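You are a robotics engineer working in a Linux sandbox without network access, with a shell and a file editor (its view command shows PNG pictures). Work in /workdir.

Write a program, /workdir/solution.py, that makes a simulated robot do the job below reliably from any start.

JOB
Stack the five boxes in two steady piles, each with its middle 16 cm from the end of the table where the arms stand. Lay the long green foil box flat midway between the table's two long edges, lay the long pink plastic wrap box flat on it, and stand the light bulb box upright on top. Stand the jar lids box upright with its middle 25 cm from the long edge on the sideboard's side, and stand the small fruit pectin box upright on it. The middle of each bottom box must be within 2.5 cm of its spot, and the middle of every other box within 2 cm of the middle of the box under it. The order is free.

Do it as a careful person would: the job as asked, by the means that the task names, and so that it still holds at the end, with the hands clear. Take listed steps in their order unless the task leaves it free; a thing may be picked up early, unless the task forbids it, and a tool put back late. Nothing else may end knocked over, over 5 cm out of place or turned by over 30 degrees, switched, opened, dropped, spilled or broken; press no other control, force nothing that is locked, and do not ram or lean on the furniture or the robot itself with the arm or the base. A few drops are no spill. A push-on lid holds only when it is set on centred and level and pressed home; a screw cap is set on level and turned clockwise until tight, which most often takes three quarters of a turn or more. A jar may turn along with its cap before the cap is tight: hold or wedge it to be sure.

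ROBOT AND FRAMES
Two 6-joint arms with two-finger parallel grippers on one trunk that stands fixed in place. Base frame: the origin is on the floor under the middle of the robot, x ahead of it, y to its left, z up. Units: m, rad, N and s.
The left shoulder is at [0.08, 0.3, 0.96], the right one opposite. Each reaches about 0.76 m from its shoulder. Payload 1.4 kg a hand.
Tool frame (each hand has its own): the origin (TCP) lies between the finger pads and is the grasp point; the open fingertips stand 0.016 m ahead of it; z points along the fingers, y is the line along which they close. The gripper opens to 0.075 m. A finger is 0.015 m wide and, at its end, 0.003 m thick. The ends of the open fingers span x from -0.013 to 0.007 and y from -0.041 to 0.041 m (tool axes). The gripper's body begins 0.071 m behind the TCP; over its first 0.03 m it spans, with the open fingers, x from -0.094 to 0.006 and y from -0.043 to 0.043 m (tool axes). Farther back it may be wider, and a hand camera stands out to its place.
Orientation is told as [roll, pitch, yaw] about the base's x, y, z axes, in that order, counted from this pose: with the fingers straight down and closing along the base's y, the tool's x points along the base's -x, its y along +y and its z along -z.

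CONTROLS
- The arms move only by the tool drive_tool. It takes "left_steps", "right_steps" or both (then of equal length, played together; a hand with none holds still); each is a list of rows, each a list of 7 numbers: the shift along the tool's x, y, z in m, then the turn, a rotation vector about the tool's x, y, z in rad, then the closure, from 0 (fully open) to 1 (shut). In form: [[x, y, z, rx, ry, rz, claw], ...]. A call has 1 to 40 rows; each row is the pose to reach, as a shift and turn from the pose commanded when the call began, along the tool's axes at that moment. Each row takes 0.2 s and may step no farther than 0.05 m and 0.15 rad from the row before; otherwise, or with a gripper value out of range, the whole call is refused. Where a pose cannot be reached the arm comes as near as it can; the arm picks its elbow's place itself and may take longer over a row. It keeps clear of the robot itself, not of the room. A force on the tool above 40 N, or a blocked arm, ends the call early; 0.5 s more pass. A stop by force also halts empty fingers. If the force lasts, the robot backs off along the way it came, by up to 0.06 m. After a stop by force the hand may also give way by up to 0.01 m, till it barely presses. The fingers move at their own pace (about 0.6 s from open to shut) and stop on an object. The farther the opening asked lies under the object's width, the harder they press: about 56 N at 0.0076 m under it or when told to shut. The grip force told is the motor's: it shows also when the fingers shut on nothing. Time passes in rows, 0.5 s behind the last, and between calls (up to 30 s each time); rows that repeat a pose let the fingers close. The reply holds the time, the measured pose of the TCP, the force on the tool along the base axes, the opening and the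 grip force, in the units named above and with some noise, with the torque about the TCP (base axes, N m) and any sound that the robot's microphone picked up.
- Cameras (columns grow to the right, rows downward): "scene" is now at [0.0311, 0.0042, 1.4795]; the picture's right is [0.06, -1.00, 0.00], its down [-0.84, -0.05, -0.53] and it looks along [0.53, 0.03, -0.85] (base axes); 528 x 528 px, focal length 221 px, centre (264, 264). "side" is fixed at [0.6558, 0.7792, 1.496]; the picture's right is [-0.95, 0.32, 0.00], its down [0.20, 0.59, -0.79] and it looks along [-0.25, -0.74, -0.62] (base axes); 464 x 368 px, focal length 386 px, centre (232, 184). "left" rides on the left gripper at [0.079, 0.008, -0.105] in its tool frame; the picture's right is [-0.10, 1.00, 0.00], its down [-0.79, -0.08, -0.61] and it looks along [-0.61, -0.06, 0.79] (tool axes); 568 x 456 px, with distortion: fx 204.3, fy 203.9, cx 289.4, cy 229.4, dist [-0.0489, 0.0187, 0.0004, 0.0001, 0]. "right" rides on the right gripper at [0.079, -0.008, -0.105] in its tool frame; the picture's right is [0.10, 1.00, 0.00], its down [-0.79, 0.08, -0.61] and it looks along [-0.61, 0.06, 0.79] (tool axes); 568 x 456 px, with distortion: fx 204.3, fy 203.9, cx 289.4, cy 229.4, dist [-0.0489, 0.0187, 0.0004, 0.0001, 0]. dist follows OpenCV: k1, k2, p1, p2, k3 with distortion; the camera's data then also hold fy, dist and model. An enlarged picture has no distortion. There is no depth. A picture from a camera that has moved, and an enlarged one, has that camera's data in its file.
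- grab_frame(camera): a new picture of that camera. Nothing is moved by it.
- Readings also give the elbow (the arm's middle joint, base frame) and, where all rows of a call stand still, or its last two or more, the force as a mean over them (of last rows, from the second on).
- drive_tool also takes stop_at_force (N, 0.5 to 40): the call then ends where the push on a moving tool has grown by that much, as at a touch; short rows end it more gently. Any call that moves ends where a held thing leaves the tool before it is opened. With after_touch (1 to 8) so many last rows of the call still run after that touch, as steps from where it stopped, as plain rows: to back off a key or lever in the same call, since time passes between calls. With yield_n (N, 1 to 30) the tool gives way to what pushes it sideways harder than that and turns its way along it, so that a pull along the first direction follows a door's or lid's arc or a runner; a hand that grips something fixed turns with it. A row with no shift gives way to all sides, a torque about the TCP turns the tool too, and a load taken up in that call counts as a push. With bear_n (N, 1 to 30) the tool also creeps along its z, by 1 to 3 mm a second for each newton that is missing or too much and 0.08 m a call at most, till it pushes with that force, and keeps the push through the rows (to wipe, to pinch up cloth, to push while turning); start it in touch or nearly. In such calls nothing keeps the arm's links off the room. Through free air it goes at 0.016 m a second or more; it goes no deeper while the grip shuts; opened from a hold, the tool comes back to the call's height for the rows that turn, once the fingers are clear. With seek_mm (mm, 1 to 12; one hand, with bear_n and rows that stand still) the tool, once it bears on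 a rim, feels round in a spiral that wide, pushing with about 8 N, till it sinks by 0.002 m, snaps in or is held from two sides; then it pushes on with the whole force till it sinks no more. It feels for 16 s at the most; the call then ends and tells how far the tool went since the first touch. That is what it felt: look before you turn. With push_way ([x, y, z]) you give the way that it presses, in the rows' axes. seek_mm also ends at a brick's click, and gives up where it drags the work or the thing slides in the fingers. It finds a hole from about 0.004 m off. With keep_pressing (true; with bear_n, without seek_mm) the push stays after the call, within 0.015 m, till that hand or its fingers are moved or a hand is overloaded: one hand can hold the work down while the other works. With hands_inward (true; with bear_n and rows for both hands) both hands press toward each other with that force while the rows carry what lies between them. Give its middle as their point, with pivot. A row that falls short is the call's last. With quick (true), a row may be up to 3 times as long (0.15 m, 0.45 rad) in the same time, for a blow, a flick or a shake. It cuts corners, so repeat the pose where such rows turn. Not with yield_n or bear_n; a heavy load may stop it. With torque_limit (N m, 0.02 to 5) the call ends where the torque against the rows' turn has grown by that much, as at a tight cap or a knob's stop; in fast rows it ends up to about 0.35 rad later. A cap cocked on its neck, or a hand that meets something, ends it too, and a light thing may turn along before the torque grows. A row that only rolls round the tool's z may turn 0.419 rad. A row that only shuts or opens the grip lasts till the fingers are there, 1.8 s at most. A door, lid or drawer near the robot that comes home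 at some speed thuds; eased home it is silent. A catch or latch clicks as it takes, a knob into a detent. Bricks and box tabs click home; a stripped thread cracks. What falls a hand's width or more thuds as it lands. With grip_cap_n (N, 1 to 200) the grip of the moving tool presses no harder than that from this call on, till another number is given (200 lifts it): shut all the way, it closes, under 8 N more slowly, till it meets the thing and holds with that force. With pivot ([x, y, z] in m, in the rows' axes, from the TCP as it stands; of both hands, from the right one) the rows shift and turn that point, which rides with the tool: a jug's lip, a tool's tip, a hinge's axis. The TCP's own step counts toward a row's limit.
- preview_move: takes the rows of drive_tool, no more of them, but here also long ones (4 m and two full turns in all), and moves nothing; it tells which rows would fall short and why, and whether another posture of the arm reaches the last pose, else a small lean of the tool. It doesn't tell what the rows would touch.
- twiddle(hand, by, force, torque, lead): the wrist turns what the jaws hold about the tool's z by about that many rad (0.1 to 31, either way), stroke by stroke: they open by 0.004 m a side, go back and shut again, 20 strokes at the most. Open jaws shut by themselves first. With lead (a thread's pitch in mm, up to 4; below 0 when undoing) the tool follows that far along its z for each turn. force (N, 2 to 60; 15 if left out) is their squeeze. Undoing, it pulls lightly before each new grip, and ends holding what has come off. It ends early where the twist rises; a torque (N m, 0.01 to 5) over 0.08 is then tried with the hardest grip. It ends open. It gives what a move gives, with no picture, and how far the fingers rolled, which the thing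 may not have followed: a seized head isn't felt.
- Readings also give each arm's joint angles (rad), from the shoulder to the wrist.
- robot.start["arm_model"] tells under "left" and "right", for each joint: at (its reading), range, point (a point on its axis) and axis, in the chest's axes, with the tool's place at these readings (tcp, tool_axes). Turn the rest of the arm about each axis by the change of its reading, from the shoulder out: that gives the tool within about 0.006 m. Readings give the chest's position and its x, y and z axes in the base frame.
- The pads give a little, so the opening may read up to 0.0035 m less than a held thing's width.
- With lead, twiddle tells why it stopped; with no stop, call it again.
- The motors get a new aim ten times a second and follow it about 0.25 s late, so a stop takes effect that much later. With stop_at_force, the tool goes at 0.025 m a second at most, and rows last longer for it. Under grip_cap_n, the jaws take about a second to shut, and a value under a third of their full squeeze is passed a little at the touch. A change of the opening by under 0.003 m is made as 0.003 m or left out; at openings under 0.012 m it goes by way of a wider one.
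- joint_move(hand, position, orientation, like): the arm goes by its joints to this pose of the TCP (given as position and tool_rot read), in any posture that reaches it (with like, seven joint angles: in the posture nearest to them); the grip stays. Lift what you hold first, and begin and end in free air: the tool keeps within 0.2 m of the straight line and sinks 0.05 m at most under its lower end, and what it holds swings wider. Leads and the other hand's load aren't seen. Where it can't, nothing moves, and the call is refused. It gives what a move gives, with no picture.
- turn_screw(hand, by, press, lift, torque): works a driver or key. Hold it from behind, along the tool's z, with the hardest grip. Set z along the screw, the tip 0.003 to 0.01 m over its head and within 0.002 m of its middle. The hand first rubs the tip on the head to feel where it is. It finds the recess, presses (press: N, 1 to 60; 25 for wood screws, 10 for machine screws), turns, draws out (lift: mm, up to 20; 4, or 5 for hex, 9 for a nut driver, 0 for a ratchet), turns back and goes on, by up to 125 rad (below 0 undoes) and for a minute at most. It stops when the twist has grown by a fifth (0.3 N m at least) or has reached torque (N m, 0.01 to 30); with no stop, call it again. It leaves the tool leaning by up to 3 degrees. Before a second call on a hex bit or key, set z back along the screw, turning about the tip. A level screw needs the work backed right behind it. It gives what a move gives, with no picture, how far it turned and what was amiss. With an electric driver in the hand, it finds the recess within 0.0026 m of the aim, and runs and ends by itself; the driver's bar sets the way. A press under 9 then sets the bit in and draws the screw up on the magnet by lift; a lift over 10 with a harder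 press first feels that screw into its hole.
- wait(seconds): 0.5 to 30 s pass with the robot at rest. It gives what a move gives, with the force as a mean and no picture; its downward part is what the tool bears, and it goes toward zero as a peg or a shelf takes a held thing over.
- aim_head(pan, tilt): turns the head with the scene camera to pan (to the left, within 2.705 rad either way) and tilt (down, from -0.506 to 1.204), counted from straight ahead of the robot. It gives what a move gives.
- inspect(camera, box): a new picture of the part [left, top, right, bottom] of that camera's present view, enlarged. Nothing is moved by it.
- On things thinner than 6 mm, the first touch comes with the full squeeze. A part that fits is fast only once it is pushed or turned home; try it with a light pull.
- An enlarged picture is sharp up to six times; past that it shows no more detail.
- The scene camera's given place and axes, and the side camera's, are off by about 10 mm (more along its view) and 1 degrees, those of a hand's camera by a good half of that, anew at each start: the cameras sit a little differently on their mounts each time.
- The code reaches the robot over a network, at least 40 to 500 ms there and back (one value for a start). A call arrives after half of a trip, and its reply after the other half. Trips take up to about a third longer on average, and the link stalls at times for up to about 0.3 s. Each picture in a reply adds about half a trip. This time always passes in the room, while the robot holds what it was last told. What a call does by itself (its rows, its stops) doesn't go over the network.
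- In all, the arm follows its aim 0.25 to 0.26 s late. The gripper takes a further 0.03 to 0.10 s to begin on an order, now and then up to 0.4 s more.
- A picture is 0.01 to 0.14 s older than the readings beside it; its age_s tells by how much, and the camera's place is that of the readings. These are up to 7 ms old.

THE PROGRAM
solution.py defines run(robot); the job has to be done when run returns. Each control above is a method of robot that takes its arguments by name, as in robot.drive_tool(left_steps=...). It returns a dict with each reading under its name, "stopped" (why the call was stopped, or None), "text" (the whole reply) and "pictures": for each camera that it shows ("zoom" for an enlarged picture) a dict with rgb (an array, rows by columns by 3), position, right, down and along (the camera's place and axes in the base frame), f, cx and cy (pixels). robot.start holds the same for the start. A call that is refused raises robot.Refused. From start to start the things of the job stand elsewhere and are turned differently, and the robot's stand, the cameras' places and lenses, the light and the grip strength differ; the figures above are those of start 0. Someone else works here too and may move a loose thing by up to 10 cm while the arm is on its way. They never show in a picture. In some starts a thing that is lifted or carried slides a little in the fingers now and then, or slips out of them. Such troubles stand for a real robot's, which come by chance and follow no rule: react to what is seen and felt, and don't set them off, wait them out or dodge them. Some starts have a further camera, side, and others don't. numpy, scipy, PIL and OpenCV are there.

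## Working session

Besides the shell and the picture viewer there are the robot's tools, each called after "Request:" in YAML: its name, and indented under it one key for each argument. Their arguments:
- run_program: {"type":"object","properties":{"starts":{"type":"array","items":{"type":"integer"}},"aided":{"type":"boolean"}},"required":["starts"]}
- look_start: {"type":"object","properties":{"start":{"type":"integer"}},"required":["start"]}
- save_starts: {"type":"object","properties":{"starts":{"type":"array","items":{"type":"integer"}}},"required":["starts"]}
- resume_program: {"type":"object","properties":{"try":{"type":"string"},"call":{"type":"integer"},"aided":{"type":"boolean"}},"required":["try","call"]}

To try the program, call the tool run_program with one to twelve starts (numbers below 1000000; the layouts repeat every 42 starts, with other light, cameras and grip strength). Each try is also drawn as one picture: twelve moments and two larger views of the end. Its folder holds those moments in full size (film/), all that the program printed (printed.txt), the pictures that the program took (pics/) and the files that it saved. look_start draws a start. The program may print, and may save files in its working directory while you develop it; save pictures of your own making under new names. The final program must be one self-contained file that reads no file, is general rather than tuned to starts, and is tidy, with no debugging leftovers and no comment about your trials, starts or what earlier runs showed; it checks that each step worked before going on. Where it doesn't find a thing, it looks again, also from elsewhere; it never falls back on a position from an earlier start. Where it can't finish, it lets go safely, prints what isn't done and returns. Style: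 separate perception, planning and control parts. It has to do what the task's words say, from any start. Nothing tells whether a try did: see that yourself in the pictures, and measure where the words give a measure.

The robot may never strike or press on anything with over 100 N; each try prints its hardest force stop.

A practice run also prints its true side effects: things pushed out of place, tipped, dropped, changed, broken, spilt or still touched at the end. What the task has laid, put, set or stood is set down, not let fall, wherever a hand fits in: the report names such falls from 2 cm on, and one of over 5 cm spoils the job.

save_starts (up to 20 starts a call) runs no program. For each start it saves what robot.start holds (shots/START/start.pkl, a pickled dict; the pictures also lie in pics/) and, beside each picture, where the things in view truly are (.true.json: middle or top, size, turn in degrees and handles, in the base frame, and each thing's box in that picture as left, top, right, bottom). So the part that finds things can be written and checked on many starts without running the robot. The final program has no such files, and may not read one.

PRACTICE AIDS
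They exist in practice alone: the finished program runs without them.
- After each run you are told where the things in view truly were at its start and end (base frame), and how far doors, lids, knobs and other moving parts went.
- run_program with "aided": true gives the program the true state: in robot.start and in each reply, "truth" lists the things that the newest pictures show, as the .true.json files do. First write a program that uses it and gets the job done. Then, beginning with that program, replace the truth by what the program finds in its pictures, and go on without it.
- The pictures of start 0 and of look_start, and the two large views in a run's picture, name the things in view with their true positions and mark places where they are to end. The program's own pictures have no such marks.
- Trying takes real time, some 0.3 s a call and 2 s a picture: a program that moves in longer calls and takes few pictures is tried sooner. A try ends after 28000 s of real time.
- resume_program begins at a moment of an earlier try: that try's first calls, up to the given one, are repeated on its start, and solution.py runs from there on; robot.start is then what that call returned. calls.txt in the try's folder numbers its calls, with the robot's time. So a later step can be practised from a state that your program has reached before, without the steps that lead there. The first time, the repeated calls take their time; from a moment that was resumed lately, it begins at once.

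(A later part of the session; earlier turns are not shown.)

```bash
cd /workdir; cat src/e_plan.py
```

```text
# ======================================================================================
# Planning
# ======================================================================================

LIFT = 0.025        # how high a box is carried over the table
CROSSING = 0.04     # and how high over other boxes, which leaves it room to slide in the fingers
PASSING = 0.035     # how far it keeps from them on its way
VIEW_BACK = 0.05    # how much farther back than need be a hand takes its first look

# Centres and half sizes of what is to be kept clear of: the robot's shelf in the base frame;
# the table, the chairs' backs and the tableware from the middle of the table's near end.
SHELF = ((0.03, 0.0, 0.84), (0.13, 0.42, 0.05))
FURNITURE = {
    'table': ((0.85, 0.0, -0.1), (0.85, 0.48, 0.1)),
    'left chairs': ((0.85, 0.9, -0.2), (0.7, 0.14, 0.42)),
    'right chairs': ((0.85, -0.9, -0.2), (0.7, 0.14, 0.42)),
    'tableware': ((0.9, 0.0, 0.1), (0.28, 0.13, 0.13)),
}


@dataclass
class Move:
    """One box's way from where it is to a target pose."""
    name: str
    side: str
    grasp: np.ndarray       # the tool in the box's frame
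    back: float             # how far behind that, along the fingers, they are clear of the box
    opening: float
    target: np.ndarray
    cost: float


def backed(T, distance):
    return T @ pose(p=-np.asarray(distance)[..., None] * UP)


def shortfall(value, wanted, least):
    """A cost that is nil from the wanted value up, one at the least value, and endless under it."""
    return np.where(value < least, np.inf, np.clip((wanted - value) / (wanted - least), 0, 1) ** 2)


def between(A, B, shares):
    """Poses on the straight way from A to B."""
    shares = np.asarray(shares)[..., None]
    return pose(rot(shares * rotvec(axes(B) @ axes(A).T)) @ axes(A), place(A) + shares * (place(B) - place(A)))


def way_lengths(T):
    """The way travelled along poses, a turn counting as the way of a point 0.2 m off."""
    steps = unscrew(inv(T[..., :-1, :, :]) @ T[..., 1:, :, :])
    return np.insert(np.cumsum(norm(steps * [1, 1, 1, 0.2, 0.2, 0.2]), axis=-1), 0, 0, axis=-1)


def distance(A, B):
    return way_lengths(np.array([A, B]))[-1]


def carrying_height(name, target):
    return LIFT if bottom_of(name, target) < TABLE_HEIGHT + 0.012 else CROSSING


def clearance(T, balls, obstacles):
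    """How far balls that ride with the tool keep from all obstacles."""
    centres = apply(T, balls[:, :3])
    return np.min([(box_distance(centres, U, half) - balls[:, 3]).min(axis=-1) for U, half in obstacles], axis=0)


def rises(T, balls, obstacles):
    """By how much ways of tool poses must rise for balls in the tool's frame to pass all obstacles.

    Near its ends a way need not keep much farther from an obstacle than the end itself does.
    """
    centres, rise = apply(T, balls[:, :3]), np.zeros(T.shape[:-2])
    way = way_lengths(pose(axes(T), place(T) * [1, 1, 0]))
    for U, half in obstacles:
        first, last = (box_distance(centres[0, [0, -1]], U, half) - balls[:, 3]).min(axis=1)
        margin = np.minimum(PASSING, np.minimum(first + 0.3 * way, last + 0.3 * (way[:, -1:] - way)) - 0.001)
        near = box_distance(place(T) * [1, 1, 0] + place(U) * UP, U, half) < 0.3
        reach, points = balls[:, 3] + margin[near][:, None], centres[near]
        gap = np.maximum(box_distance(points * [1, 1, 0] + place(U) * UP, U, half), 0)
        height = U[2, 3] + np.abs(U[2, :3]) @ half + np.sqrt(np.maximum(reach ** 2 - gap ** 2, 0))
        rise[near] = np.maximum(rise[near], ((height - points[..., 2]) * (gap < reach)).max(axis=1))
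    return rise


@cache
def grasps_of(half, askew):
    """Tool poses that fit round a level box of these half sizes, with their back-offs and costs.

    Askew ones reach farther: they lean or are turned, and line the box up as the fingers close.
    """
    long = half[0] > 0.1
    offsets = np.array([0, 0.02, 0.035, 0.05, 0.08, 0.11] if long else [0, 0.012, 0.025, 0.04])
    offsets = offsets[offsets < half[0] - 0.017]
    depths = np.minimum((0.038, 0.028, 0.018, 0.008), 2 * half[2] - np.array((0.03, 0.03, 0.037, 0.037)))
    flip, tilt, offset, depth, lean, skew = grid(
        (0, np.pi), np.radians(np.arange(-60, 61, 10 if askew else 5)), np.union1d(-offsets, offsets),
        np.unique(depths if askew else depths[:3]), *np.radians((range(-16, 17, 4), range(-20, 21, 5)) if askew else ([0], [0])))
    grasp = pose(turn(2, flip) @ turn(1, tilt) @ TOOL_DOWN, np.stack([offset, 0 * offset, half[2] - depth], axis=1))
    middle = place(backed(grasp, (depth / np.cos(tilt) - 0.016) / 2))
    grasp = pivoted(middle, np.stack([0 * lean] * 3 + [lean, 0 * lean, skew], axis=1)) @ grasp
    back = (depth + 0.034) / np.cos(tilt)
    cost = ((tilt / 0.7) ** 2 + (offset / (0.035 if long else 0.025)) ** 2 + 60 * (depths.max() - depth)
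            + (lean / 0.1) ** 2 + (skew / 0.2) ** 2)
    fingers = np.vstack(gripper_parts(min(FULL_OPENING, 2 * half[1] + 0.03))[:2])
    fits = np.ones(len(grasp), bool)
    for share in (0, 0.3, 0.6):
        fits[fits] = clearance(backed(grasp[fits], share * back[fits]), fingers, [(np.eye(4), half)]) > 0.002
    return grasp[fits], back[fits], cost[fits]


class Layout:
    """Where the table and the boxes are, or would be, and what that means for the job."""

    def __init__(self, things):
        self.things = things
        self.boxes = {name: T for name, T in things.items() if name != 'table'}
        self.end = pose(axes(things['table']), place(things['table'] @ pose(p=-HALF['table'] * [1, 0, 0])))
        self.end[2, 3] = TABLE_HEIGHT

    def changed(self, name, T):
        return Layout(self.things | {name: T})

    def obstacles(self, without=None, sunk=0.0):
        return ([(pose(p=SHELF[0]), SHELF[1])]
                + [(self.end @ pose(p=centre - sunk * UP), half) for centre, half in FURNITURE.values()]
                + [(T, HALF[name]) for name, T in self.boxes.items() if name != without])

    def support_under(self, name, T):
        """What a box comes down on from this pose."""
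        points = apply(T, SKELETON[name])
        below = [other for other, U in self.boxes.items() if other != name
                 and top_of(other, U) < bottom_of(name, T) + 0.015
                 and box_distance(points * [1, 1, 0] + place(U) * UP, U, HALF[other]).min() < 0]
        return max(below, key=lambda other: top_of(other, self.boxes[other]), default='table')

    def floor_under(self, name, T):
        support = self.support_under(name, T)
        return top_of(support, self.things[support])

    def is_free(self, name, T):
        return all(gap_between(name, shifted(T, 0.012 * UP), other, U) > 0.004
                   for other, U in self.boxes.items() if other != name)

    def goal(self, name):
        """Where a box belongs: on its support as that stands, or else as that is to stand."""
        support = SUPPORT[name]
        if support == 'table':
            return self.end @ pose(p=(FROM_END, FROM_RIGHT_EDGE[name] - HALF['table'][1], HALF[name][2]))
        under = self.boxes[support] if self.is_placed(support) else self.goal(support)
        return levelled(name, under, top_of(support, under))

    def is_placed(self, name, tolerance=None):
        support = SUPPORT[name]
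        if name not in self.boxes or support != 'table' and not self.is_placed(support):
            return False
        T = self.boxes[name]
        miss = place(T) - place(self.goal(name))
        tolerance = tolerance or (0.02 if support == 'table' else 0.015)
        return T[2, 2] > np.cos(0.12) and abs(miss[2]) < 0.012 and norm(miss[:2]) < tolerance

    def unplaced(self):
        return [name for name in BOXES if not self.is_placed(name)]

    def resting_on(self, name):
        return [other for other, U in self.boxes.items() if other != name
                and bottom_of(other, U) > top_of(name, self.boxes[name]) - 0.015
                and gap_between(other, U, name, self.boxes[name]) < 0.01]

    def uppermost(self, name):
        above = self.resting_on(name)
        return self.uppermost(above[0]) if above else name

    def in_the_way(self, name):
        """Boxes that lie on this one, or on or close beside its goal."""
        goal = self.goal(name)
        return self.resting_on(name) + [
            other for other, U in self.boxes.items() if other != name and not self.is_placed(other)
            and gap_between(name, goal, other, U) < 0.022]


class Planner:
    def __init__(self, belief):
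        self.belief, self.rng = belief, np.random.default_rng(0)
        self.variety = 0.0      # random cost on grasps, so that one that has failed is not chosen for ever

    def layout(self):
        return Layout(self.belief.things())

    # ---- what is possible

    def strain(self, side, T):
        """The cost of holding the tool at these poses; endless where the arm cannot."""
        q, spare = self.belief.joints_for(side, T)
        return shortfall(spare, 0.02, 0.003) + shortfall(self.belief.arms[side].room(q), 0.15, 0.035)

    def body_clearance(self, side, T, obstacles):
        """The clearance of the gripper's body, its camera and the forearm."""
        arm = self.belief.arms[side]
        links, radii = link_balls(arm.chain(arm.inverse(T)[0])[0])
        forearm = np.min([box_distance(links[1], U, half).min(axis=-1) for U, half in obstacles], axis=0) - radii[0]
        return np.minimum(forearm, clearance(T, np.vstack(gripper_parts(0)[2:]), obstacles))

    def tightness(self, side, name, layout, tools, back):
        """The cost of passing between the grip and its back-off pose, and the best opening for it."""
        way = backed(tools[:, None], back[:, None] * [0, 0.3, 0.6, 1])
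        own, others = [(layout.boxes[name], HALF[name])], layout.obstacles(without=name)
        cost = 3 * shortfall(self.body_clearance(side, way, own).min(axis=1), 0.018, 0.006)
        cost += 3 * shortfall(self.body_clearance(side, way, others).min(axis=1), 0.025, 0.008)
        width = 2 * resting_frame(name, layout.boxes[name])[1][1]
        openings = sorted({min(FULL_OPENING, width + extra) for extra in (0.03, 0.02, 0.014, 0.01)}, reverse=True)
        costs = []
        for opening in openings:
            fingers = np.vstack(gripper_parts(opening)[:2])
            costs.append(3 * shortfall(clearance(way[:, :3], fingers, own).min(axis=1), 0.008, 0.002)
                         + 3 * shortfall(clearance(way[:, :3], fingers, others).min(axis=1), 0.012, -0.001))
        return cost + np.min(costs, axis=0), np.array(openings)[np.argmin(costs, axis=0)]

    # ---- grasps

    @staticmethod
    def grasps(name, T, askew):
        """Ways to take a box by its broad sides: tool poses in its frame, back-offs and costs."""
        frame, half = resting_frame(name, T)
        grasp, back, cost = grasps_of(tuple(half), askew)
        return frame @ grasp, back, cost

    def lifted(self, side, T):
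        """Tool poses just above the given ones: straight up, or drawn in a little where the arm is short."""
        inward = unit((self.belief.arms[side].base - place(T)) * [1, 1, 0])
        straight = shifted(T, LIFT * UP)
        short = self.belief.joints_for(side, straight)[1] < 0.008
        return shifted(straight, 0.012 * inward * short[..., None])

    def _transfers(self, side, name, layout, targets, askew):
        """The best move with one hand to each target."""
        T = layout.boxes[name]
        grasp, back, cost = self.grasps(name, T, askew)
        cost = cost + 2 * self.strain(side, T @ grasp) + self.variety * self.rng.random(len(cost))
        grasp, back, cost = (a[np.isfinite(cost)] for a in (grasp, back, cost))
        if not len(cost):
            return
        cost = cost + self.strain(side, backed(T @ grasp, back + 0.01)) + self.strain(side, self.lifted(side, T @ grasp))
        for target in targets:
            tools = target @ grasp
            turning = norm(rotvec(axes(target) @ axes(T).T))
            above = shifted(tools, carrying_height(name, target) * UP)
            total = (cost + 2 * self.strain(side, tools) + self.strain(side, above)
                     + self.strain(side, backed(tools, back)) + (0.1 * turning if turning < 2.6 else np.inf))
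            order, best = np.argsort(total)[:min(np.isfinite(total).sum(), 600)], None
            for batch in np.array_split(order, len(order) // 40 + 1):
                if not len(batch) or best and total[batch[0]] >= best.cost - 0.3:
                    break
                taking, openings = self.tightness(side, name, layout, T @ grasp[batch], back[batch])
                leaving, _ = self.tightness(side, name, layout.changed(name, target), tools[batch], back[batch])
                costs = total[batch] + taking + leaving
                k = costs.argmin()
                if costs[k] < (best.cost if best else np.inf):
                    i = batch[k]
                    best = Move(name, side, grasp[i], back[i], openings[k], target, costs[k])
            if best:
                yield best

    def _with_flight(self, move, layout):
        start = self.lifted(move.side, layout.boxes[move.name] @ move.grasp)
        goal = shifted(move.target @ move.grasp, carrying_height(move.name, move.target) * UP)
        return replace(move, cost=move.cost + self.flight(move.side, move.name, layout, inv(move.grasp), start, goal)[1])

    def transfer(self, name, layout, target, askew=True):
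        """The best move that brings a box to a pose, or to that pose turned end for end; or None."""
        targets = [target, pose(turn(2, np.pi) @ axes(target), place(target))]
        best, least = None, np.inf
        for crooked in (False, True) if askew else (False,):
            moves = [move for side in SIDES for move in self._transfers(side, name, layout, targets, crooked)]
            for move in sorted(moves, key=lambda move: move.cost):
                if move.cost < least - 0.5:
                    move = self._with_flight(move, layout)
                    if move.cost < least:
                        best, least = move, move.cost
            if least < 7:
                break
        return best

    # ---- the ends of a move, as things stand

    def hover(self, side, standoff):
        """The pose from which a hand takes its first look at a box."""
        options = backed(standoff, VIEW_BACK * np.array([1, 0.7, 0.4, 0.2]))
        clear = self.way_clearance(side, options, self.layout().obstacles())
        return options[np.argmin(self.strain(side, options) + shortfall(clear, 0.03, 0) + 0.3 * np.arange(4))]

    def can_enter(self, move):
        tool = self.belief.thing(move.name) @ move.grasp
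        way = backed(tool, move.back * np.linspace(0, 1, 4))
        return self.way_clearance(move.side, way, self.layout().obstacles(without=move.name)).min() > -0.003

    def holding(self, side, target, height):
        """The tool pose that holds a box this high over a target, as level as the arm allows, or None."""
        name, tools = self.belief.held_by(side), target @ inv(self.belief.in_hand(self.belief.held_by(side)))
        swing, inward = grid(np.radians(np.arange(-9, 10, 1.5)), (0, 0.004, 0.008))
        boxes = pivoted(place(target), np.outer(swing, np.append(np.zeros(3), tools[:3, 1]))) @ target
        shifts = (np.outer(inward, unit((self.belief.arms[side].base - place(tools)) * [1, 1, 0]))
                  + np.outer(lowest_point(name, target) - lowest_point(name, boxes), UP))
        down = shifted(boxes, shifts) @ inv(target) @ tools
        up = shifted(down, height * UP)
        clear = self.body_clearance(side, down, self.layout().obstacles(without=name))
        cost = (0.3 * (self.strain(side, up) + self.strain(side, down)) + shortfall(clear, 0.01, 0.002)
                + np.abs(swing) / 0.05 + inward / 0.004)
        return up[cost.argmin()] if np.isfinite(cost.min()) else None

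    def release(self, side, name):
        """The opening with which to let go of a box, and how far the fingers then have to back off."""
        tool, layout = self.belief.hand(side), self.layout()
        depth = top_of(name, layout.boxes[name]) - tool[2, 3]
        back = (max(depth, 0) + 0.034) / max(-tool[2, 2], 0.5)
        return self.tightness(side, name, layout, tool[None], np.array([back]))[1][0], back

    def way_back(self, side, distance):
        """The pose behind the present one, along the fingers as nearly as the arm can."""
        hand = self.belief.hand(side)
        middles = apply(inv(hand), np.array([place(T) for T in self.belief.things().values()]))
        off_centre = middles[norm(middles * [0.3, 1, 0.5]).argmin(), 1]
        goal = hand @ pose(p=(0, off_centre * (abs(off_centre) < 0.008), -distance))
        along, swing = grid(np.arange(-0.03, 0.031, 0.01), np.arange(-0.3, 0.31, 0.05))
        options = goal @ pose(turn(1, swing), along[:, None] * [1, 0, 0])
        sinking = np.maximum(goal[2, 3] - options[:, 2, 3], 0)
        return options[np.argmin(self.strain(side, options) + np.abs(swing) / 0.1 + np.abs(along) / 0.01 + sinking / 0.002)]

    # ---- the order of work

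    def spots(self, name, layout):
        """Free poses on the table where a box could wait, the handiest first."""
        T, long = layout.boxes[name], HALF[name][0] > 0.1
        frame = resting_frame(name, T)[0]
        heading = (inv(layout.end) @ T @ frame)[:3, 0]
        x, y, yaw, upright = grid(np.arange(0.07 if not long else 0.11, 0.24 if long else 0.19, 0.02),
                                  np.arange(-0.4, 0.401, 0.02), (0, np.arctan2(heading[1], heading[0])), (1, 0))
        lying = np.where(upright[:, None, None], np.eye(4), inv(frame))
        height = np.where(upright, HALF[name][2], resting_frame(name, T)[1][2])
        spots = layout.end @ pose(turn(2, yaw), np.stack([x, y, height], axis=1)) @ lying
        spots = spots[(upright == 1) | (T[2, 2] < 0.9)]
        around = [(other, U) for other, U in layout.boxes.items() if other != name]
        around += [(other, layout.goal(other)) for other in layout.unplaced()
                   if SUPPORT[other] == 'table' and other != name]
        gap = np.min([gap_between(name, spots, other, U) for other, U in around], axis=0)
        reach = np.min([norm(place(spots)[:, :2] - arm.base[:2]) for arm in self.belief.arms.values()], axis=0)
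        cost = (4 * shortfall(gap, 0.06, 0.024) + 5 * norm(place(spots) - place(T))
                + 3 * norm(place(spots) - place(layout.goal(name))) + (np.maximum(np.abs(reach - 0.4), 0.04) / 0.08) ** 2
                + 1 - np.abs((inv(layout.end) @ spots)[:, 0, 0]) + 3 * (1 - spots[:, 2, 2]))
        return best_distinct(spots[np.isfinite(cost)], -cost[np.isfinite(cost)], 10, 0.035)

    def refuges(self, name, origin):
        """Where a held box can be set down at short notice."""
        layout, T = self.layout(), self.belief.thing(name)
        below = levelled(name, T, TABLE_HEIGHT)
        on_table = (np.abs(place(inv(layout.things['table']) @ below)[:2]) < HALF['table'][:2] - 0.06).all()
        return [U for U in [below] * int(on_table) + [origin] + self.spots(name, layout) if layout.is_free(name, U)]

    def detour(self, mover, name, layout):
        """A move that sets one box aside, and its cost together with that of then placing the named box."""
        best = None, np.inf
        for rank, spot in enumerate(self.spots(mover, layout)):
            move = self.transfer(mover, layout, spot)
            if move:
                after = layout.changed(mover, move.target)
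                free = Layout({n: T for n, T in after.things.items() if n not in after.in_the_way(name)})
                onward = self.transfer(name, free, after.goal(name), askew=False)
                cost = move.cost + (onward.cost if onward else 40) + 0.3 * rank
                best = min(best, (move, cost), key=lambda option: option[1])
                if best[1] < 9 + rank:
                    break
        return best

    def next_move(self, name):
        """The next step towards having a box in its place, or None."""
        layout = self.layout()
        blockers = layout.in_the_way(name)
        if blockers:
            return self.detour(layout.uppermost(blockers[0]), name, layout)[0]
        direct = self.transfer(name, layout, layout.goal(name), askew=SUPPORT[name] == 'table')
        options = [(direct, direct.cost)] if direct else []
        movers = [name] + [other for other in layout.unplaced() if other != name and other in layout.boxes
                           and min(gap_between(name, T, other, layout.boxes[other])
                                   for T in (layout.boxes[name], layout.goal(name))) < 0.15]
        for mover in movers:
            if min((cost for _, cost in options), default=np.inf) > 10:
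                move, cost = self.detour(layout.uppermost(mover), name, layout)
                options.append((move, 0.7 * cost + 1))
        return min(options, key=lambda option: option[1])[0]

    # ---- ways

    def line(self, side, goal):
        """Joint readings along the straight way to a true pose, or None."""
        start = self.belief.hand(side)
        steps = int(way_lengths(np.array([start, goal]))[-1] / 0.01) + 2
        q, spare = self.belief.joints_for(side, between(start, goal, np.linspace(0, 1, steps)[1:]))
        reachable = spare[-1] > 0.0005 and self.belief.arms[side].room(q[-1]) > 0.01
        return np.vstack([self.belief.joints[side], q]) if reachable else None

    def way_clearance(self, side, T, obstacles):
        """The clearance of an arm with its fingers as they are."""
        fingers = np.vstack(gripper_parts(self.belief.opening[side])[:2])
        return np.minimum(clearance(T, fingers, obstacles), self.body_clearance(side, T, obstacles))

    def _joint_way(self, side, goal, boldness):
        """A way through joint space that rises after the start and before the goal."""
        arm, corners = self.belief.arms[side], [self.belief.joints[side], goal]
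        detours = [end + boldness * self.rng.normal((0, -0.35, 0, 0, 0, 0), (0.15, 0.2, 0.3, 0.3, 0.1, 0.1))
                   for end in corners]
        corners[1:1] = [np.clip(q, arm.range[:, 0] + 0.2, arm.range[:, 1] - 0.08)
                        for q in detours if boldness and self.rng.random() < 0.7]
        legs = [np.linspace(a, b, int(norm(b - a) / 0.06) + 2)[1:] for a, b in zip(corners, corners[1:])]
        return np.vstack([corners[0], *legs])

    def route(self, side, goal, margin):
        """Joint readings along which an empty hand goes high and clear to a true pose, or None."""
        obstacles, end = self.layout().obstacles(), self.belief.joints_for(side, goal)[0]
        best, best_cost, best_lack = None, np.inf, np.inf
        for attempt in range(400):
            q = self._joint_way(side, end, min(attempt / 20, self.rng.uniform(0.0, 1.3)))
            T = self.belief.hand(side, q=q)
            way, lowness = way_lengths(T), np.clip((0.95 - place(T)[1:, 2]) / 0.05, 0, 1)
            cost = way[-1] + 4 * norm(np.diff(place(T)[:, :2], axis=0)) @ lowness
            if cost < best_cost:
                clear = self.way_clearance(side, T, obstacles)
                wanted = np.minimum(margin, np.minimum(clear[0] + 0.2 * way, clear[-1] + 0.2 * (way[-1] - way)))
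                lack = np.max(wanted - clear)
                if cost + 60 * lack < best_cost and (clear > wanted - 0.4 * np.abs(wanted) - 0.002).all():
                    best, best_cost, best_lack = q, cost + 60 * lack, lack
            if attempt >= 40 and best_lack < 0.002 + attempt * 3e-5:
                break
        return best

    def _flights(self, side, name, layout, in_hand, start, goal, shapes):
        """For each shape of a way over the table: the lowest tool poses that are clear, and their cost."""
        s = np.linspace(0, 1, 31)
        bends = np.einsum('nk,mkj->mnj', np.sin(np.pi * np.outer(s, (1, 2, 3))), shapes[:, :6].reshape(-1, 3, 2))
        begin = np.clip(shapes[:, 6:7], 0, 0.6)
        turned = np.clip((s - begin) / (np.clip(shapes[:, 7:], begin + 0.4, 1) - begin), 0, 1)
        T = pose(axes(between(start, goal, turned)), place(between(start, goal, s)))
        T[..., :2, 3] += bends
        T[:, 1:-1, 2, 3] = low = min(start[2, 3], goal[2, 3])
        balls = np.vstack([*gripper_parts(2 * HALF[name].min()),
                           np.pad(apply(in_hand, SKELETON[name]), ((0, 0), (0, 1)))])
        heights = T[..., 2, 3] + rises(T, balls, layout.obstacles(without=name, sunk=PASSING - 0.8 * LIFT))
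        T[:, 1:-1, 2, 3] = np.minimum(np.maximum.accumulate(heights, axis=1),
                                      np.maximum.accumulate(heights[:, ::-1], axis=1)[:, ::-1])[:, 1:-1]
        off_table = (np.abs(place(inv(layout.things['table']) @ T @ in_hand)) - HALF['table'])[..., :2].max(axis=-1)
        risk = np.clip((T[..., 2, 3] - low) / 0.06, 0, 1) + 2 * np.clip(1 + off_table / 0.05, 0, 1)
        q, spare = self.belief.joints_for(side, T[:, 1:-1])
        lack = np.maximum(0.003 - spare, 0) + 0.1 * np.maximum(0.03 - self.belief.arms[side].room(q), 0)
        lack = lack.max(axis=1) + 0.1 * (np.abs(np.diff(q, axis=1)).max(axis=(1, 2)) > 0.7)
        steps = np.diff(way_lengths(T), axis=1)
        return T, np.sum(steps * (1 + 2 * (risk[:, 1:] + risk[:, :-1])), axis=1), lack

    def flight(self, side, name, layout, in_hand, start, goal):
        """Tool poses that carry a box low, round the others or else over them, or None; and their cost."""
        shapes, spread = np.array([[0.0] * 7 + [1.0]]), np.array([0.07, 0.07, 0.04, 0.04, 0.02, 0.02, 0.4, 0.4])
        direct = distance(start, goal) + 4 * abs(goal[2, 3] - start[2, 3])
        for round_ in range(5):
            T, cost, lack = self._flights(side, name, layout, in_hand, start, goal, shapes)
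            best = np.argmin(cost + 200 * lack + 5 * (lack > 0))
            if not lack[best] and cost[best] < direct + 0.05 + 0.1 * round_:
                break
            shapes = np.vstack([shapes[best], self.rng.normal(shapes[best], 0.6 ** round_ * spread, (20, 8))])
        return (None, np.inf) if lack[best] else (T[best], cost[best])

    def carrying_route(self, side, goal):
        """Joint readings that bring a held box towards a tool pose, and whether they go all the way.

        They end before a climb that is not close by, so that the box can be looked at while it is low.
        """
        belief, name = self.belief, self.belief.held_by(side)
        T = self.flight(side, name, self.layout(), belief.in_hand(name), belief.hand(side), goal)[0]
        if T is None:
            return None, True
        climb = np.argmax(T[:, 2, 3] > T[0, 2, 3] + 0.025)
        whole = way_lengths(T)[max(climb - 1, 0)] < 0.05
        T = T if whole else T[:climb]
        legs = [between(A, B, np.linspace(0, 1, int(distance(A, B) / 0.015) + 2)[1:]) for A, B in zip(T, T[1:])]
        return np.vstack([belief.joints[side], belief.joints_for(side, np.concatenate(legs))[0]]), whole

    def viewpoints(self, side, earlier):
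        """High poses from which a hand's camera sees the boxes, those most unlike earlier ones first."""
        belief, layout, sign = self.belief, self.layout(), 1 if side == 'left' else -1
        draws = self.rng.uniform((0.25, 0.0, 0.97, -0.7, -0.9, -1.5), (0.6, 0.42, 1.06, 0.7, 0.1, 1.5), (1500, 6))
        T = tool_pose(draws[:, :3] * [1, sign, 1], draws[:, 3:])
        T = T[self.strain(side, T) < 0.1]
        T = T[self.way_clearance(side, T, layout.obstacles()) > 0.08]
        X = apply(inv(T @ belief.mount[side]), np.array([place(U) for U in layout.boxes.values()]))
        shown = ((np.abs(X[..., 0]) < 1.05 * X[..., 2]) & (X[..., 1] < -0.1 * np.abs(X[..., 2]))
                 & (X[..., 1] > -0.85 * X[..., 2])).sum(axis=1)
        q = belief.joints_for(side, T)[0]
        unlike = np.min([norm((q - other) * [1, 1, 1, 1, 1.5, 0.5]) for other in earlier], axis=0) if earlier else 0
        return T[np.argsort(-np.minimum(shown, 3 if earlier else 5) - unlike)[:5]]
```

```bash
cd /workdir; cat src/a_geometry.py src/c_belief.py
```

```text
"""Stack five boxes in two piles at the near end of a dining table.

Geometry    poses, the arms' kinematics and the shape of the robot
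Perception  box, table and finger outlines in pictures, fused in one Kalman filter
Planning    which box goes where next, by which grasp and along which way
Control     arm motion, the checked steps of a transfer, and the job's loop
"""
from dataclasses import dataclass, replace
from functools import cache

import cv2
import numpy as np
from scipy.linalg import block_diag
from scipy.spatial.transform import Rotation

# Length, thickness and height of each thing as it is to stand, in m.
SIZES = {
    'foil': (0.31, 0.05, 0.05),
    'wrap': (0.31, 0.05, 0.05),
    'bulbs': (0.12, 0.062, 0.115),
    'lids': (0.09, 0.035, 0.09),
    'pectin': (0.08, 0.028, 0.10),
    'table': (1.70, 0.96, 0.025),
}
HALF = {name: np.array(size) / 2 for name, size in SIZES.items()}
MASS = {'foil': 0.24, 'wrap': 0.23, 'bulbs': 0.11, 'lids': 0.11, 'pectin': 0.08}
TABLE_HEIGHT = 0.76

# The job: the boxes in the order of work, each with what it is to rest on.
SUPPORT = {'foil': 'table', 'wrap': 'foil', 'lids': 'table', 'pectin': 'lids', 'bulbs': 'wrap'}
BOXES = tuple(SUPPORT)
FROM_END = 0.16
FROM_RIGHT_EDGE = {'foil': HALF['table'][1], 'lids': 0.25}

SIDES = ('left', 'right')
FULL_OPENING = 0.075


# ======================================================================================
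# Geometry. Poses are 4 x 4 matrices, twists are (shift, turn); both may come in stacks.
# ======================================================================================

UP = np.array([0.0, 0.0, 1.0])
TOOL_DOWN = np.diag([-1.0, 1.0, -1.0])


def norm(v):
    return np.linalg.norm(v, axis=-1)


def unit(v):
    return v / np.maximum(norm(v), 1e-12)[..., None]


def wrap_angle(angle):
    return (angle + np.pi) % (2 * np.pi) - np.pi


def grid(*axes):
    """All combinations of the given values, one array for each argument."""
    return [a.ravel() for a in np.meshgrid(*axes, indexing='ij')]


def rot(v):
    v = np.array(v, float)
    return Rotation.from_rotvec(v.reshape(-1, 3)).as_matrix().reshape(v.shape[:-1] + (3, 3))


def turn(axis, angle):
    """Rotation about coordinate axis 0, 1 or 2."""
    return rot(np.asarray(angle)[..., None] * np.eye(3)[axis])


def rotvec(R):
    return Rotation.from_matrix(R.reshape(-1, 3, 3)).as_rotvec().reshape(R.shape[:-2] + (3,))


def orthonormal(R):
    u, _, vt = np.linalg.svd(R)
    return u @ vt


def pose(R=np.eye(3), p=(0.0, 0.0, 0.0)):
    T = np.zeros(np.broadcast_shapes(np.shape(R)[:-2], np.shape(p)[:-1]) + (4, 4))
    T[..., :3, :3], T[..., :3, 3], T[..., 3, 3] = R, p, 1.0
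    return T


def place(T):
    return T[..., :3, 3]


def axes(T):
    return T[..., :3, :3]


def times(R, v):
    return (R @ v[..., None])[..., 0]


def inv(T):
    R = np.swapaxes(axes(T), -1, -2)
    return pose(R, -times(R, place(T)))


def apply(T, points):
    return points @ np.swapaxes(axes(T), -1, -2) + place(T)[..., None, :]


def shifted(T, shift):
    return pose(axes(T), place(T) + shift)


def pivoted(point, twist):
    """The motion that turns about a point and then shifts."""
    R = rot(twist[..., 3:])
    return pose(R, point + twist[..., :3] - times(R, point))


def screw(twist):
    v, w = twist[..., :3], twist[..., 3:]
    wv = np.cross(w, v)
    return pose(rot(w), v + wv / 2 + np.cross(w, wv) / 6)


def unscrew(T):
    p, w = place(T), rotvec(axes(T))
    wp = np.cross(w, p)
    return np.concatenate([p - wp / 2 + np.cross(w, wp) / 12, w], axis=-1)


def tool_pose(position, rpy):
    return pose(Rotation.from_euler('xyz', rpy).as_matrix() @ TOOL_DOWN, position)


def tool_rpy(T):
    return Rotation.from_matrix(axes(T) @ TOOL_DOWN).as_euler('xyz')


def box_distance(points, T, half):
    """Signed distance of points from a box."""
    d = np.abs((points - place(T)) @ axes(T)) - half
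    return norm(np.maximum(d, 0)) + np.minimum(d.max(axis=-1), 0)


def resting_frame(name, T):
    """A box's axes, renamed so that z points up and y across it, and its half sizes in them."""
    R = axes(T)
    up = np.abs(R[2]).argmax()
    across = min((a for a in range(3) if a != up), key=lambda a: HALF[name][a])
    y, z = np.eye(3)[across], np.eye(3)[up] * np.sign(R[2, up])
    renaming = np.stack([np.cross(y, z), y, z], axis=1)
    return pose(renaming), np.abs(HALF[name] @ renaming)


def levelled(name, T, floor):
    """The pose in which a box comes to rest on a level surface."""
    frame, half = resting_frame(name, T)
    x = (T @ frame)[:3, 0]
    return pose(turn(2, np.arctan2(x[1], x[0])), [*place(T)[:2], floor + half[2]]) @ inv(frame)


def top_of(name, T):
    return place(T)[2] + resting_frame(name, T)[1][2]


def bottom_of(name, T):
    return place(T)[2] - resting_frame(name, T)[1][2]


def lowest_point(name, T):
    return T[..., 2, 3] - np.abs(T[..., 2, :3]) @ HALF[name]


class Kinematics:
    """One arm: a swivel, three parallel hinges and a wrist with two axes."""

    LINK_MASSES = (1.3, 1.0, 0.8, 0.7)

    def __init__(self, model, chest):
        self.joints = [i for i, axis in enumerate(model['axis']) if norm(np.array(axis)) > 0.5]
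        self.at, self.range, points, directions = (
            np.array(model[key], float)[self.joints] for key in ('at', 'range', 'point', 'axis'))
        self.points = P = apply(chest, points)
        self.directions = A = unit(directions @ axes(chest).T)
        self.tool = chest @ pose(orthonormal(np.array(model['tool_axes']).T), model['tcp'])
        wrist = P[4] + A[4] * ((P[5] - P[4]) @ A[4])
        self.wrist = apply(inv(self.tool), wrist[None])[0]
        self.base = np.array([P[0, 0], P[0, 1], P[1, 2]])
        self.offset = (P[1] - self.base) @ np.cross(A[1], UP)
        self.upper, self.fore, self.neck = norm(np.array([P[2] - P[1], P[3] - P[2], wrist - P[3]]))
        self.sign = np.sign([A[0] @ UP, 1, 1, 1, A[4] @ np.cross(A[1], wrist - P[3]),
                             A[5] @ self.tool[:3, 2]])
        self.zero = self.at - self.sign * self._angles(self.tool)[0]

    def _angles(self, T):
        z = T[..., :3, 2]
        wrist = place(T) + axes(T) @ self.wrist - self.base
        out = unit(wrist * [1, 1, 0])
        side = np.cross(UP, out)
        across = np.sum(z * side, axis=-1)
        neck = unit(z - across[..., None] * side)
        hinge = np.cross(side, neck)
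        reach = wrist - self.neck * neck - self.offset * out
        d, a, b = norm(reach), self.upper, self.fore
        shoulder = (-np.arctan2(reach[..., 2], np.sum(reach * out, axis=-1))
                    - np.arccos(np.clip((a * a + d * d - b * b) / (2 * a * d), -1, 1)))
        elbow = np.arccos(np.clip((d * d - a * a - b * b) / (2 * a * b), -1, 1))
        pitch = np.arctan2(-neck[..., 2], np.sum(neck * out, axis=-1))
        roll = np.arctan2(-np.sum(hinge * T[..., :3, 1], axis=-1), np.sum(hinge * T[..., :3, 0], axis=-1))
        angles = [np.arctan2(out[..., 1], out[..., 0]), shoulder, elbow,
                  wrap_angle(pitch - shoulder - elbow), -np.arcsin(np.clip(across, -1, 1)), roll]
        return np.stack(angles, axis=-1), a + b - d

    def inverse(self, T):
        """Joint angles for tool poses, and the length of arm to spare."""
        angles, spare = self._angles(T)
        return self.zero + self.sign * angles, spare

    def spare(self, q):
        a, b = self.upper, self.fore
        elbow = (q[..., 2] - self.zero[2]) * self.sign[2]
        return np.sign(elbow) * (a + b - np.sqrt(a * a + b * b + 2 * a * b * np.cos(elbow)))

    def room(self, q):
        """How far the joints are from their stops."""
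        return np.minimum(q - self.range[:, 0], self.range[:, 1] - q).min(axis=-1)

    def chain(self, q):
        """A point on each joint's axis, the axes, and the tool's pose."""
        T, points, directions = np.eye(4), [], []
        for j, (p, a) in enumerate(zip(self.points, self.directions)):
            R = rot(a * (q[..., j, None] - self.at[j]))
            T = T @ pose(R, p - R @ p)
            points.append(axes(T) @ p + place(T))
            directions.append(axes(T) @ a)
        return np.stack(points, axis=-2), np.stack(directions, axis=-2), T @ self.tool

    def forward(self, q):
        return self.chain(q)[2]

    def torques(self, q, load=0.0, load_centre=np.zeros(3)):
        """What the weight of the arm, and of a load that rides with the tool, does to each joint."""
        P, A, T = self.chain(q)
        wrist = place(T) + axes(T) @ self.wrist
        centres = [(P[..., 1, :] + P[..., 2, :]) / 2, (P[..., 2, :] + P[..., 3, :]) / 2,
                   0.3 * P[..., 3, :] + 0.7 * wrist, 0.6 * wrist + 0.4 * place(T), place(T) + axes(T) @ load_centre]
        total = 0.0
        for centre, mass, last in zip(centres, self.LINK_MASSES + (load,), (1, 2, 3, 4, 5)):
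            moment = np.sum(np.cross(centre[..., None, :] - P, -9.81 * mass * UP) * A, axis=-1)
            total = total + moment * (np.arange(6) <= last)
        return total


# Cuts through a finger: z, thickness, and x of the edge away from the camera.
FINGER_CUTS = ((0.015, 0.003, -0.008), (0.005, 0.004, -0.014), (-0.005, 0.005, -0.021),
               (-0.015, 0.007, -0.029), (-0.026, 0.011, -0.041), (-0.037, 0.016, -0.053),
               (-0.049, 0.021, -0.072), (-0.061, 0.026, -0.093))


def gripper_parts(opening):
    """Both fingers, the body and the camera, each as balls (x, y, z, radius) in the tool frame."""
    fingers = [[(x, side * (opening + t) / 2, z, t / 2) for z, t, back in FINGER_CUTS
                for x in np.linspace(0.006 - t / 2, back + t / 2, 3)] for side in (1, -1)]
    body = [(x, y, -0.083, 0.013) for x in (-0.006, -0.031, -0.057, -0.082) for y in (-0.03, 0, 0.03)]
    body += [(-0.044, 0, -0.11, 0.034), (-0.044, 0, -0.166, 0.055)]
    camera = [(x, 0, -0.118, 0.01) for x in (0, 0.02, 0.04, 0.06)] + [(0.087, 0, -0.115, 0.022)]
    return [np.array(part) for part in (*fingers, body, camera)]


def link_balls(points):
    """Balls along the upper arm and the forearm, from the points on the joints' axes."""
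    share = np.linspace(0, 1, 6)[:, None]
    links = [points[..., j, None, :] * (1 - share) + points[..., j + 1, None, :] * share for j in (1, 2)]
    return links, np.full(len(share), 0.05)


def spread_of(T, level, height, tilt, yaw):
    """Covariance of a thing's twist, from standard deviations along the room's axes."""
    R = block_diag(axes(T), axes(T))
    return R.T @ np.diag([level, level, height, tilt, tilt, yaw]) ** 2 @ R


def resting_spread(T, level, yaw):
    return spread_of(T, level, 0.0015, 0.015, yaw)


def sliding_spread(T, slide, swing, give=0.0):
    """Covariance of the twist of a thing that has this pose in a hand and may move in its grip."""
    J = unscrew(inv(T) @ screw(1e-6 * np.eye(6)) @ T).T / 1e-6
    return J @ np.diag([slide, give, slide, 15 * give, swing, 15 * give]) ** 2 @ J.T


class Belief:
    """Where things and hands truly are: one Kalman filter over cameras, arms, table and boxes.

    Its frame is the one in which the table stands level at its height and the scene camera
    has the ground position and heading that it is said to have.
    """

    SCENE_SD = (0, 0, 0.015, 0.02, 0.02, 0)
    ARM_SD = {
        'offsets': (0.03, 0.03, 0.03, 0.06, 0.06, 0.06),
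        'sag': (0, 0.003, 0.004, 0.02, 0.02, 0),
        'base': (0.02,) * 6,
        'rest': (0.0012,) * 3 + (0.004,) * 3,
        'mount': (0.006,) * 3 + (0.008,) * 3,
    }

    def __init__(self, start):
        chest = pose(orthonormal(np.array(start['chest axes']).T), start['chest position'])
        self.arms = {side: Kinematics(start['arm_model'][side], chest) for side in SIDES}
        sds = {'scene': self.SCENE_SD} | {name: (0,) * 6 for name in SIZES}
        sds |= {(side, part): sd for side in SIDES for part, sd in self.ARM_SD.items()}
        self.slot = {key: slice(6 * i, 6 * i + 6) for i, key in enumerate(sds)}
        self.P = np.diag(np.concatenate(list(sds.values())) ** 2)
        self.x = np.zeros(len(self.P))
        self.head, self.mount, self.joints, self.opening = None, {}, {}, {}
        self.anchor, self.holder = {}, {}
        self.read(start)

    def read(self, reply):
        for side in SIDES:
            self.read_tool(side, tool_pose(reply[side + '_position'], reply[side + '_tool_rot']))
            self.opening[side] = reply[side + '_gripper_width']

    def read_tool(self, side, T):
        """Take a tool pose as read; what the arm model leaves unexplained fades as the arm moves."""
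        q = self.arms[side].inverse(T)[0]
        kept, i = np.exp(-norm(q - self.joints.get(side, q)) / 0.6), self.slot[side, 'rest']
        self.x[i] *= kept
        self.P[i] *= kept
        self.P[:, i] *= kept
        self.P[i, i] += (1 - kept ** 2) * np.diag(self.ARM_SD['rest']) ** 2
        self.joints[side] = q

    def torques(self, side, q):
        held = self.held_by(side)
        return self.arms[side].torques(q, *((MASS[held], place(self.anchor[held])) if held else ()))

    def _bend(self, side, q, x):
        return x[..., self.slot[side, 'offsets']] + x[..., self.slot[side, 'sag']] * self.torques(side, q)

    def _base(self, side, x):
        return pivoted(self.arms[side].base, x[..., self.slot[side, 'base']])

    def hand(self, side, x=None, q=None):
        """The true tool pose, now or at other joint readings."""
        x, q = self.x if x is None else x, self.joints[side] if q is None else q
        return (self._base(side, x) @ self.arms[side].forward(q + self._bend(side, q, x))
                @ screw(x[..., self.slot[side, 'rest']]))

    def joints_for(self, side, T):
        """The joint readings at which the tool truly has these poses, and the length of arm to spare."""
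        arm = self.arms[side]
        q, spare = arm.inverse(inv(self._base(side, self.x)) @ T @ screw(-self.x[self.slot[side, 'rest']]))
        q = q - self._bend(side, q - self.x[self.slot[side, 'offsets']], self.x)
        return q, np.minimum(spare, arm.spare(q))

    def camera(self, camera, x=None):
        x = self.x if x is None else x
        if camera == 'scene':
            return pivoted(place(self.head), x[..., self.slot['scene']]) @ self.head
        mount = self.mount[camera]
        return self.hand(camera, x) @ pivoted(place(mount), x[..., self.slot[camera, 'mount']]) @ mount

    def thing(self, name, x=None):
        x = self.x if x is None else x
        if name in SIDES:
            return self.hand(name, x)
        T = self.anchor[name] @ screw(x[..., self.slot[name]])
        return self.hand(self.holder[name], x) @ T if name in self.holder else T

    def things(self):
        return {name: self.thing(name) for name in self.anchor}

    def boxes(self):
        return [name for name in BOXES if name in self.anchor]

    def missing(self):
        return [name for name in BOXES if name not in self.anchor]

    def put(self, name, T, cov, holder=None):
        """Start anew with a thing, at a pose in the room or in a hand."""
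        self.forget(name)
        self.anchor[name], self.P[self.slot[name], self.slot[name]] = T, cov
        if holder:
            self.holder[name] = holder

    def attach(self, name, side):
        """The fingers have closed on a box, which may or may not have lined up with their pads."""
        T = inv(self.hand(side)) @ self.thing(name)
        across = T[:3, np.abs(T[1, :3]).argmax()]
        lining_up = np.cross(across, (0, np.sign(across[1]), 0))
        T = pose(rot(lining_up / 2)) @ T
        T[1, 3] = 0
        self.put(name, T, sliding_spread(T, 0.003, 0.04, 0.0015 + 0.04 * norm(lining_up)), side)

    def detach(self, name, floor):
        T = levelled(name, self.thing(name), floor)
        self.put(name, T, resting_spread(T, 0.004, 0.04))

    def held_by(self, side):
        return next((name for name, holder in self.holder.items() if holder == side), None)

    def in_hand(self, name):
        return self.anchor[name] @ screw(self.x[self.slot[name]])

    def forget(self, name):
        i = self.slot[name]
        self.x[i], self.P[i], self.P[:, i] = 0, 0, 0
        self.anchor.pop(name, None)
        self.holder.pop(name, None)

    def loosen(self, name, cov):
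        self.P[self.slot[name], self.slot[name]] += cov

    def _misfit(self, camera, poses, x):
        """Twists from the given poses to the believed ones, seen from a camera, and their slopes."""
        states = x + np.vstack([0 * x, 1e-6 * np.eye(len(x))])
        into_camera = inv(self.camera(camera, states))
        twists = np.hstack([unscrew(inv(T) @ into_camera @ self.thing(name, states)) for name, T in poses.items()])
        return twists[0], (twists[1:] - twists[0]).T / 1e-6

    def expect(self, camera, names):
        """Poses in a camera's frame, and the joint covariance of their twists."""
        poses = {name: inv(self.camera(camera)) @ self.thing(name) for name in names}
        J = self._misfit(camera, poses, self.x)[1]
        return poses, J @ self.P @ J.T

    def fuse(self, camera, sightings):
        """Take in what a picture says. A box that disagrees with all else has been moved."""
        poses = {name: s.pose for name, s in sightings.items()}
        noise, x = block_diag(*(s.cov for s in sightings.values())), self.x
        for round_ in range(3):
            misfit, J = self._misfit(camera, poses, x)
            misfit = misfit + J @ (self.x - x)
            weight = np.linalg.inv(J @ self.P @ J.T + noise)
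            if round_ == 1:
                name, surprise = self._odd_one(poses, misfit, weight)
                if surprise > 30 and name in BOXES:
                    self.loosen(name, spread_of(self.thing(name), 0.01, 0.003, 0.03, 0.08))
                    weight = np.linalg.inv(J @ self.P @ J.T + noise)
            gain = self.P @ J.T @ weight
            x = self.x - gain @ misfit
        rest = np.eye(len(x)) - gain @ J
        self.x, self.P = x, rest @ self.P @ rest.T + gain @ noise @ gain.T

    @staticmethod
    def _odd_one(names, misfit, weight):
        pulls = (weight @ misfit).reshape(-1, 6)
        surprises = {name: pull @ np.linalg.solve(weight[6 * k:6 * k + 6, 6 * k:6 * k + 6], pull)
                     for k, (name, pull) in enumerate(zip(names, pulls))}
        return max(surprises.items(), key=lambda item: item[1])

    def robot_parts(self, side):
        """Convex parts of the gripper and the arm, each as centres and radii of balls."""
        hand, (points, directions, _) = self.hand(side), self.arms[side].chain(self.joints[side])
        parts = [(apply(hand, balls[:, :3]), balls[:, 3]) for balls in gripper_parts(self.opening[side])]
        knee = points[2] + 0.06 * unit(np.cross(points[3] - points[2], directions[2]))
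        links = (points[1], points[2]), (points[2], knee, points[3]), (points[3], points[4])
        return parts + [(apply(self._base(side, self.x), np.array(link)), np.full(len(link), 0.055)) for link in links]
```

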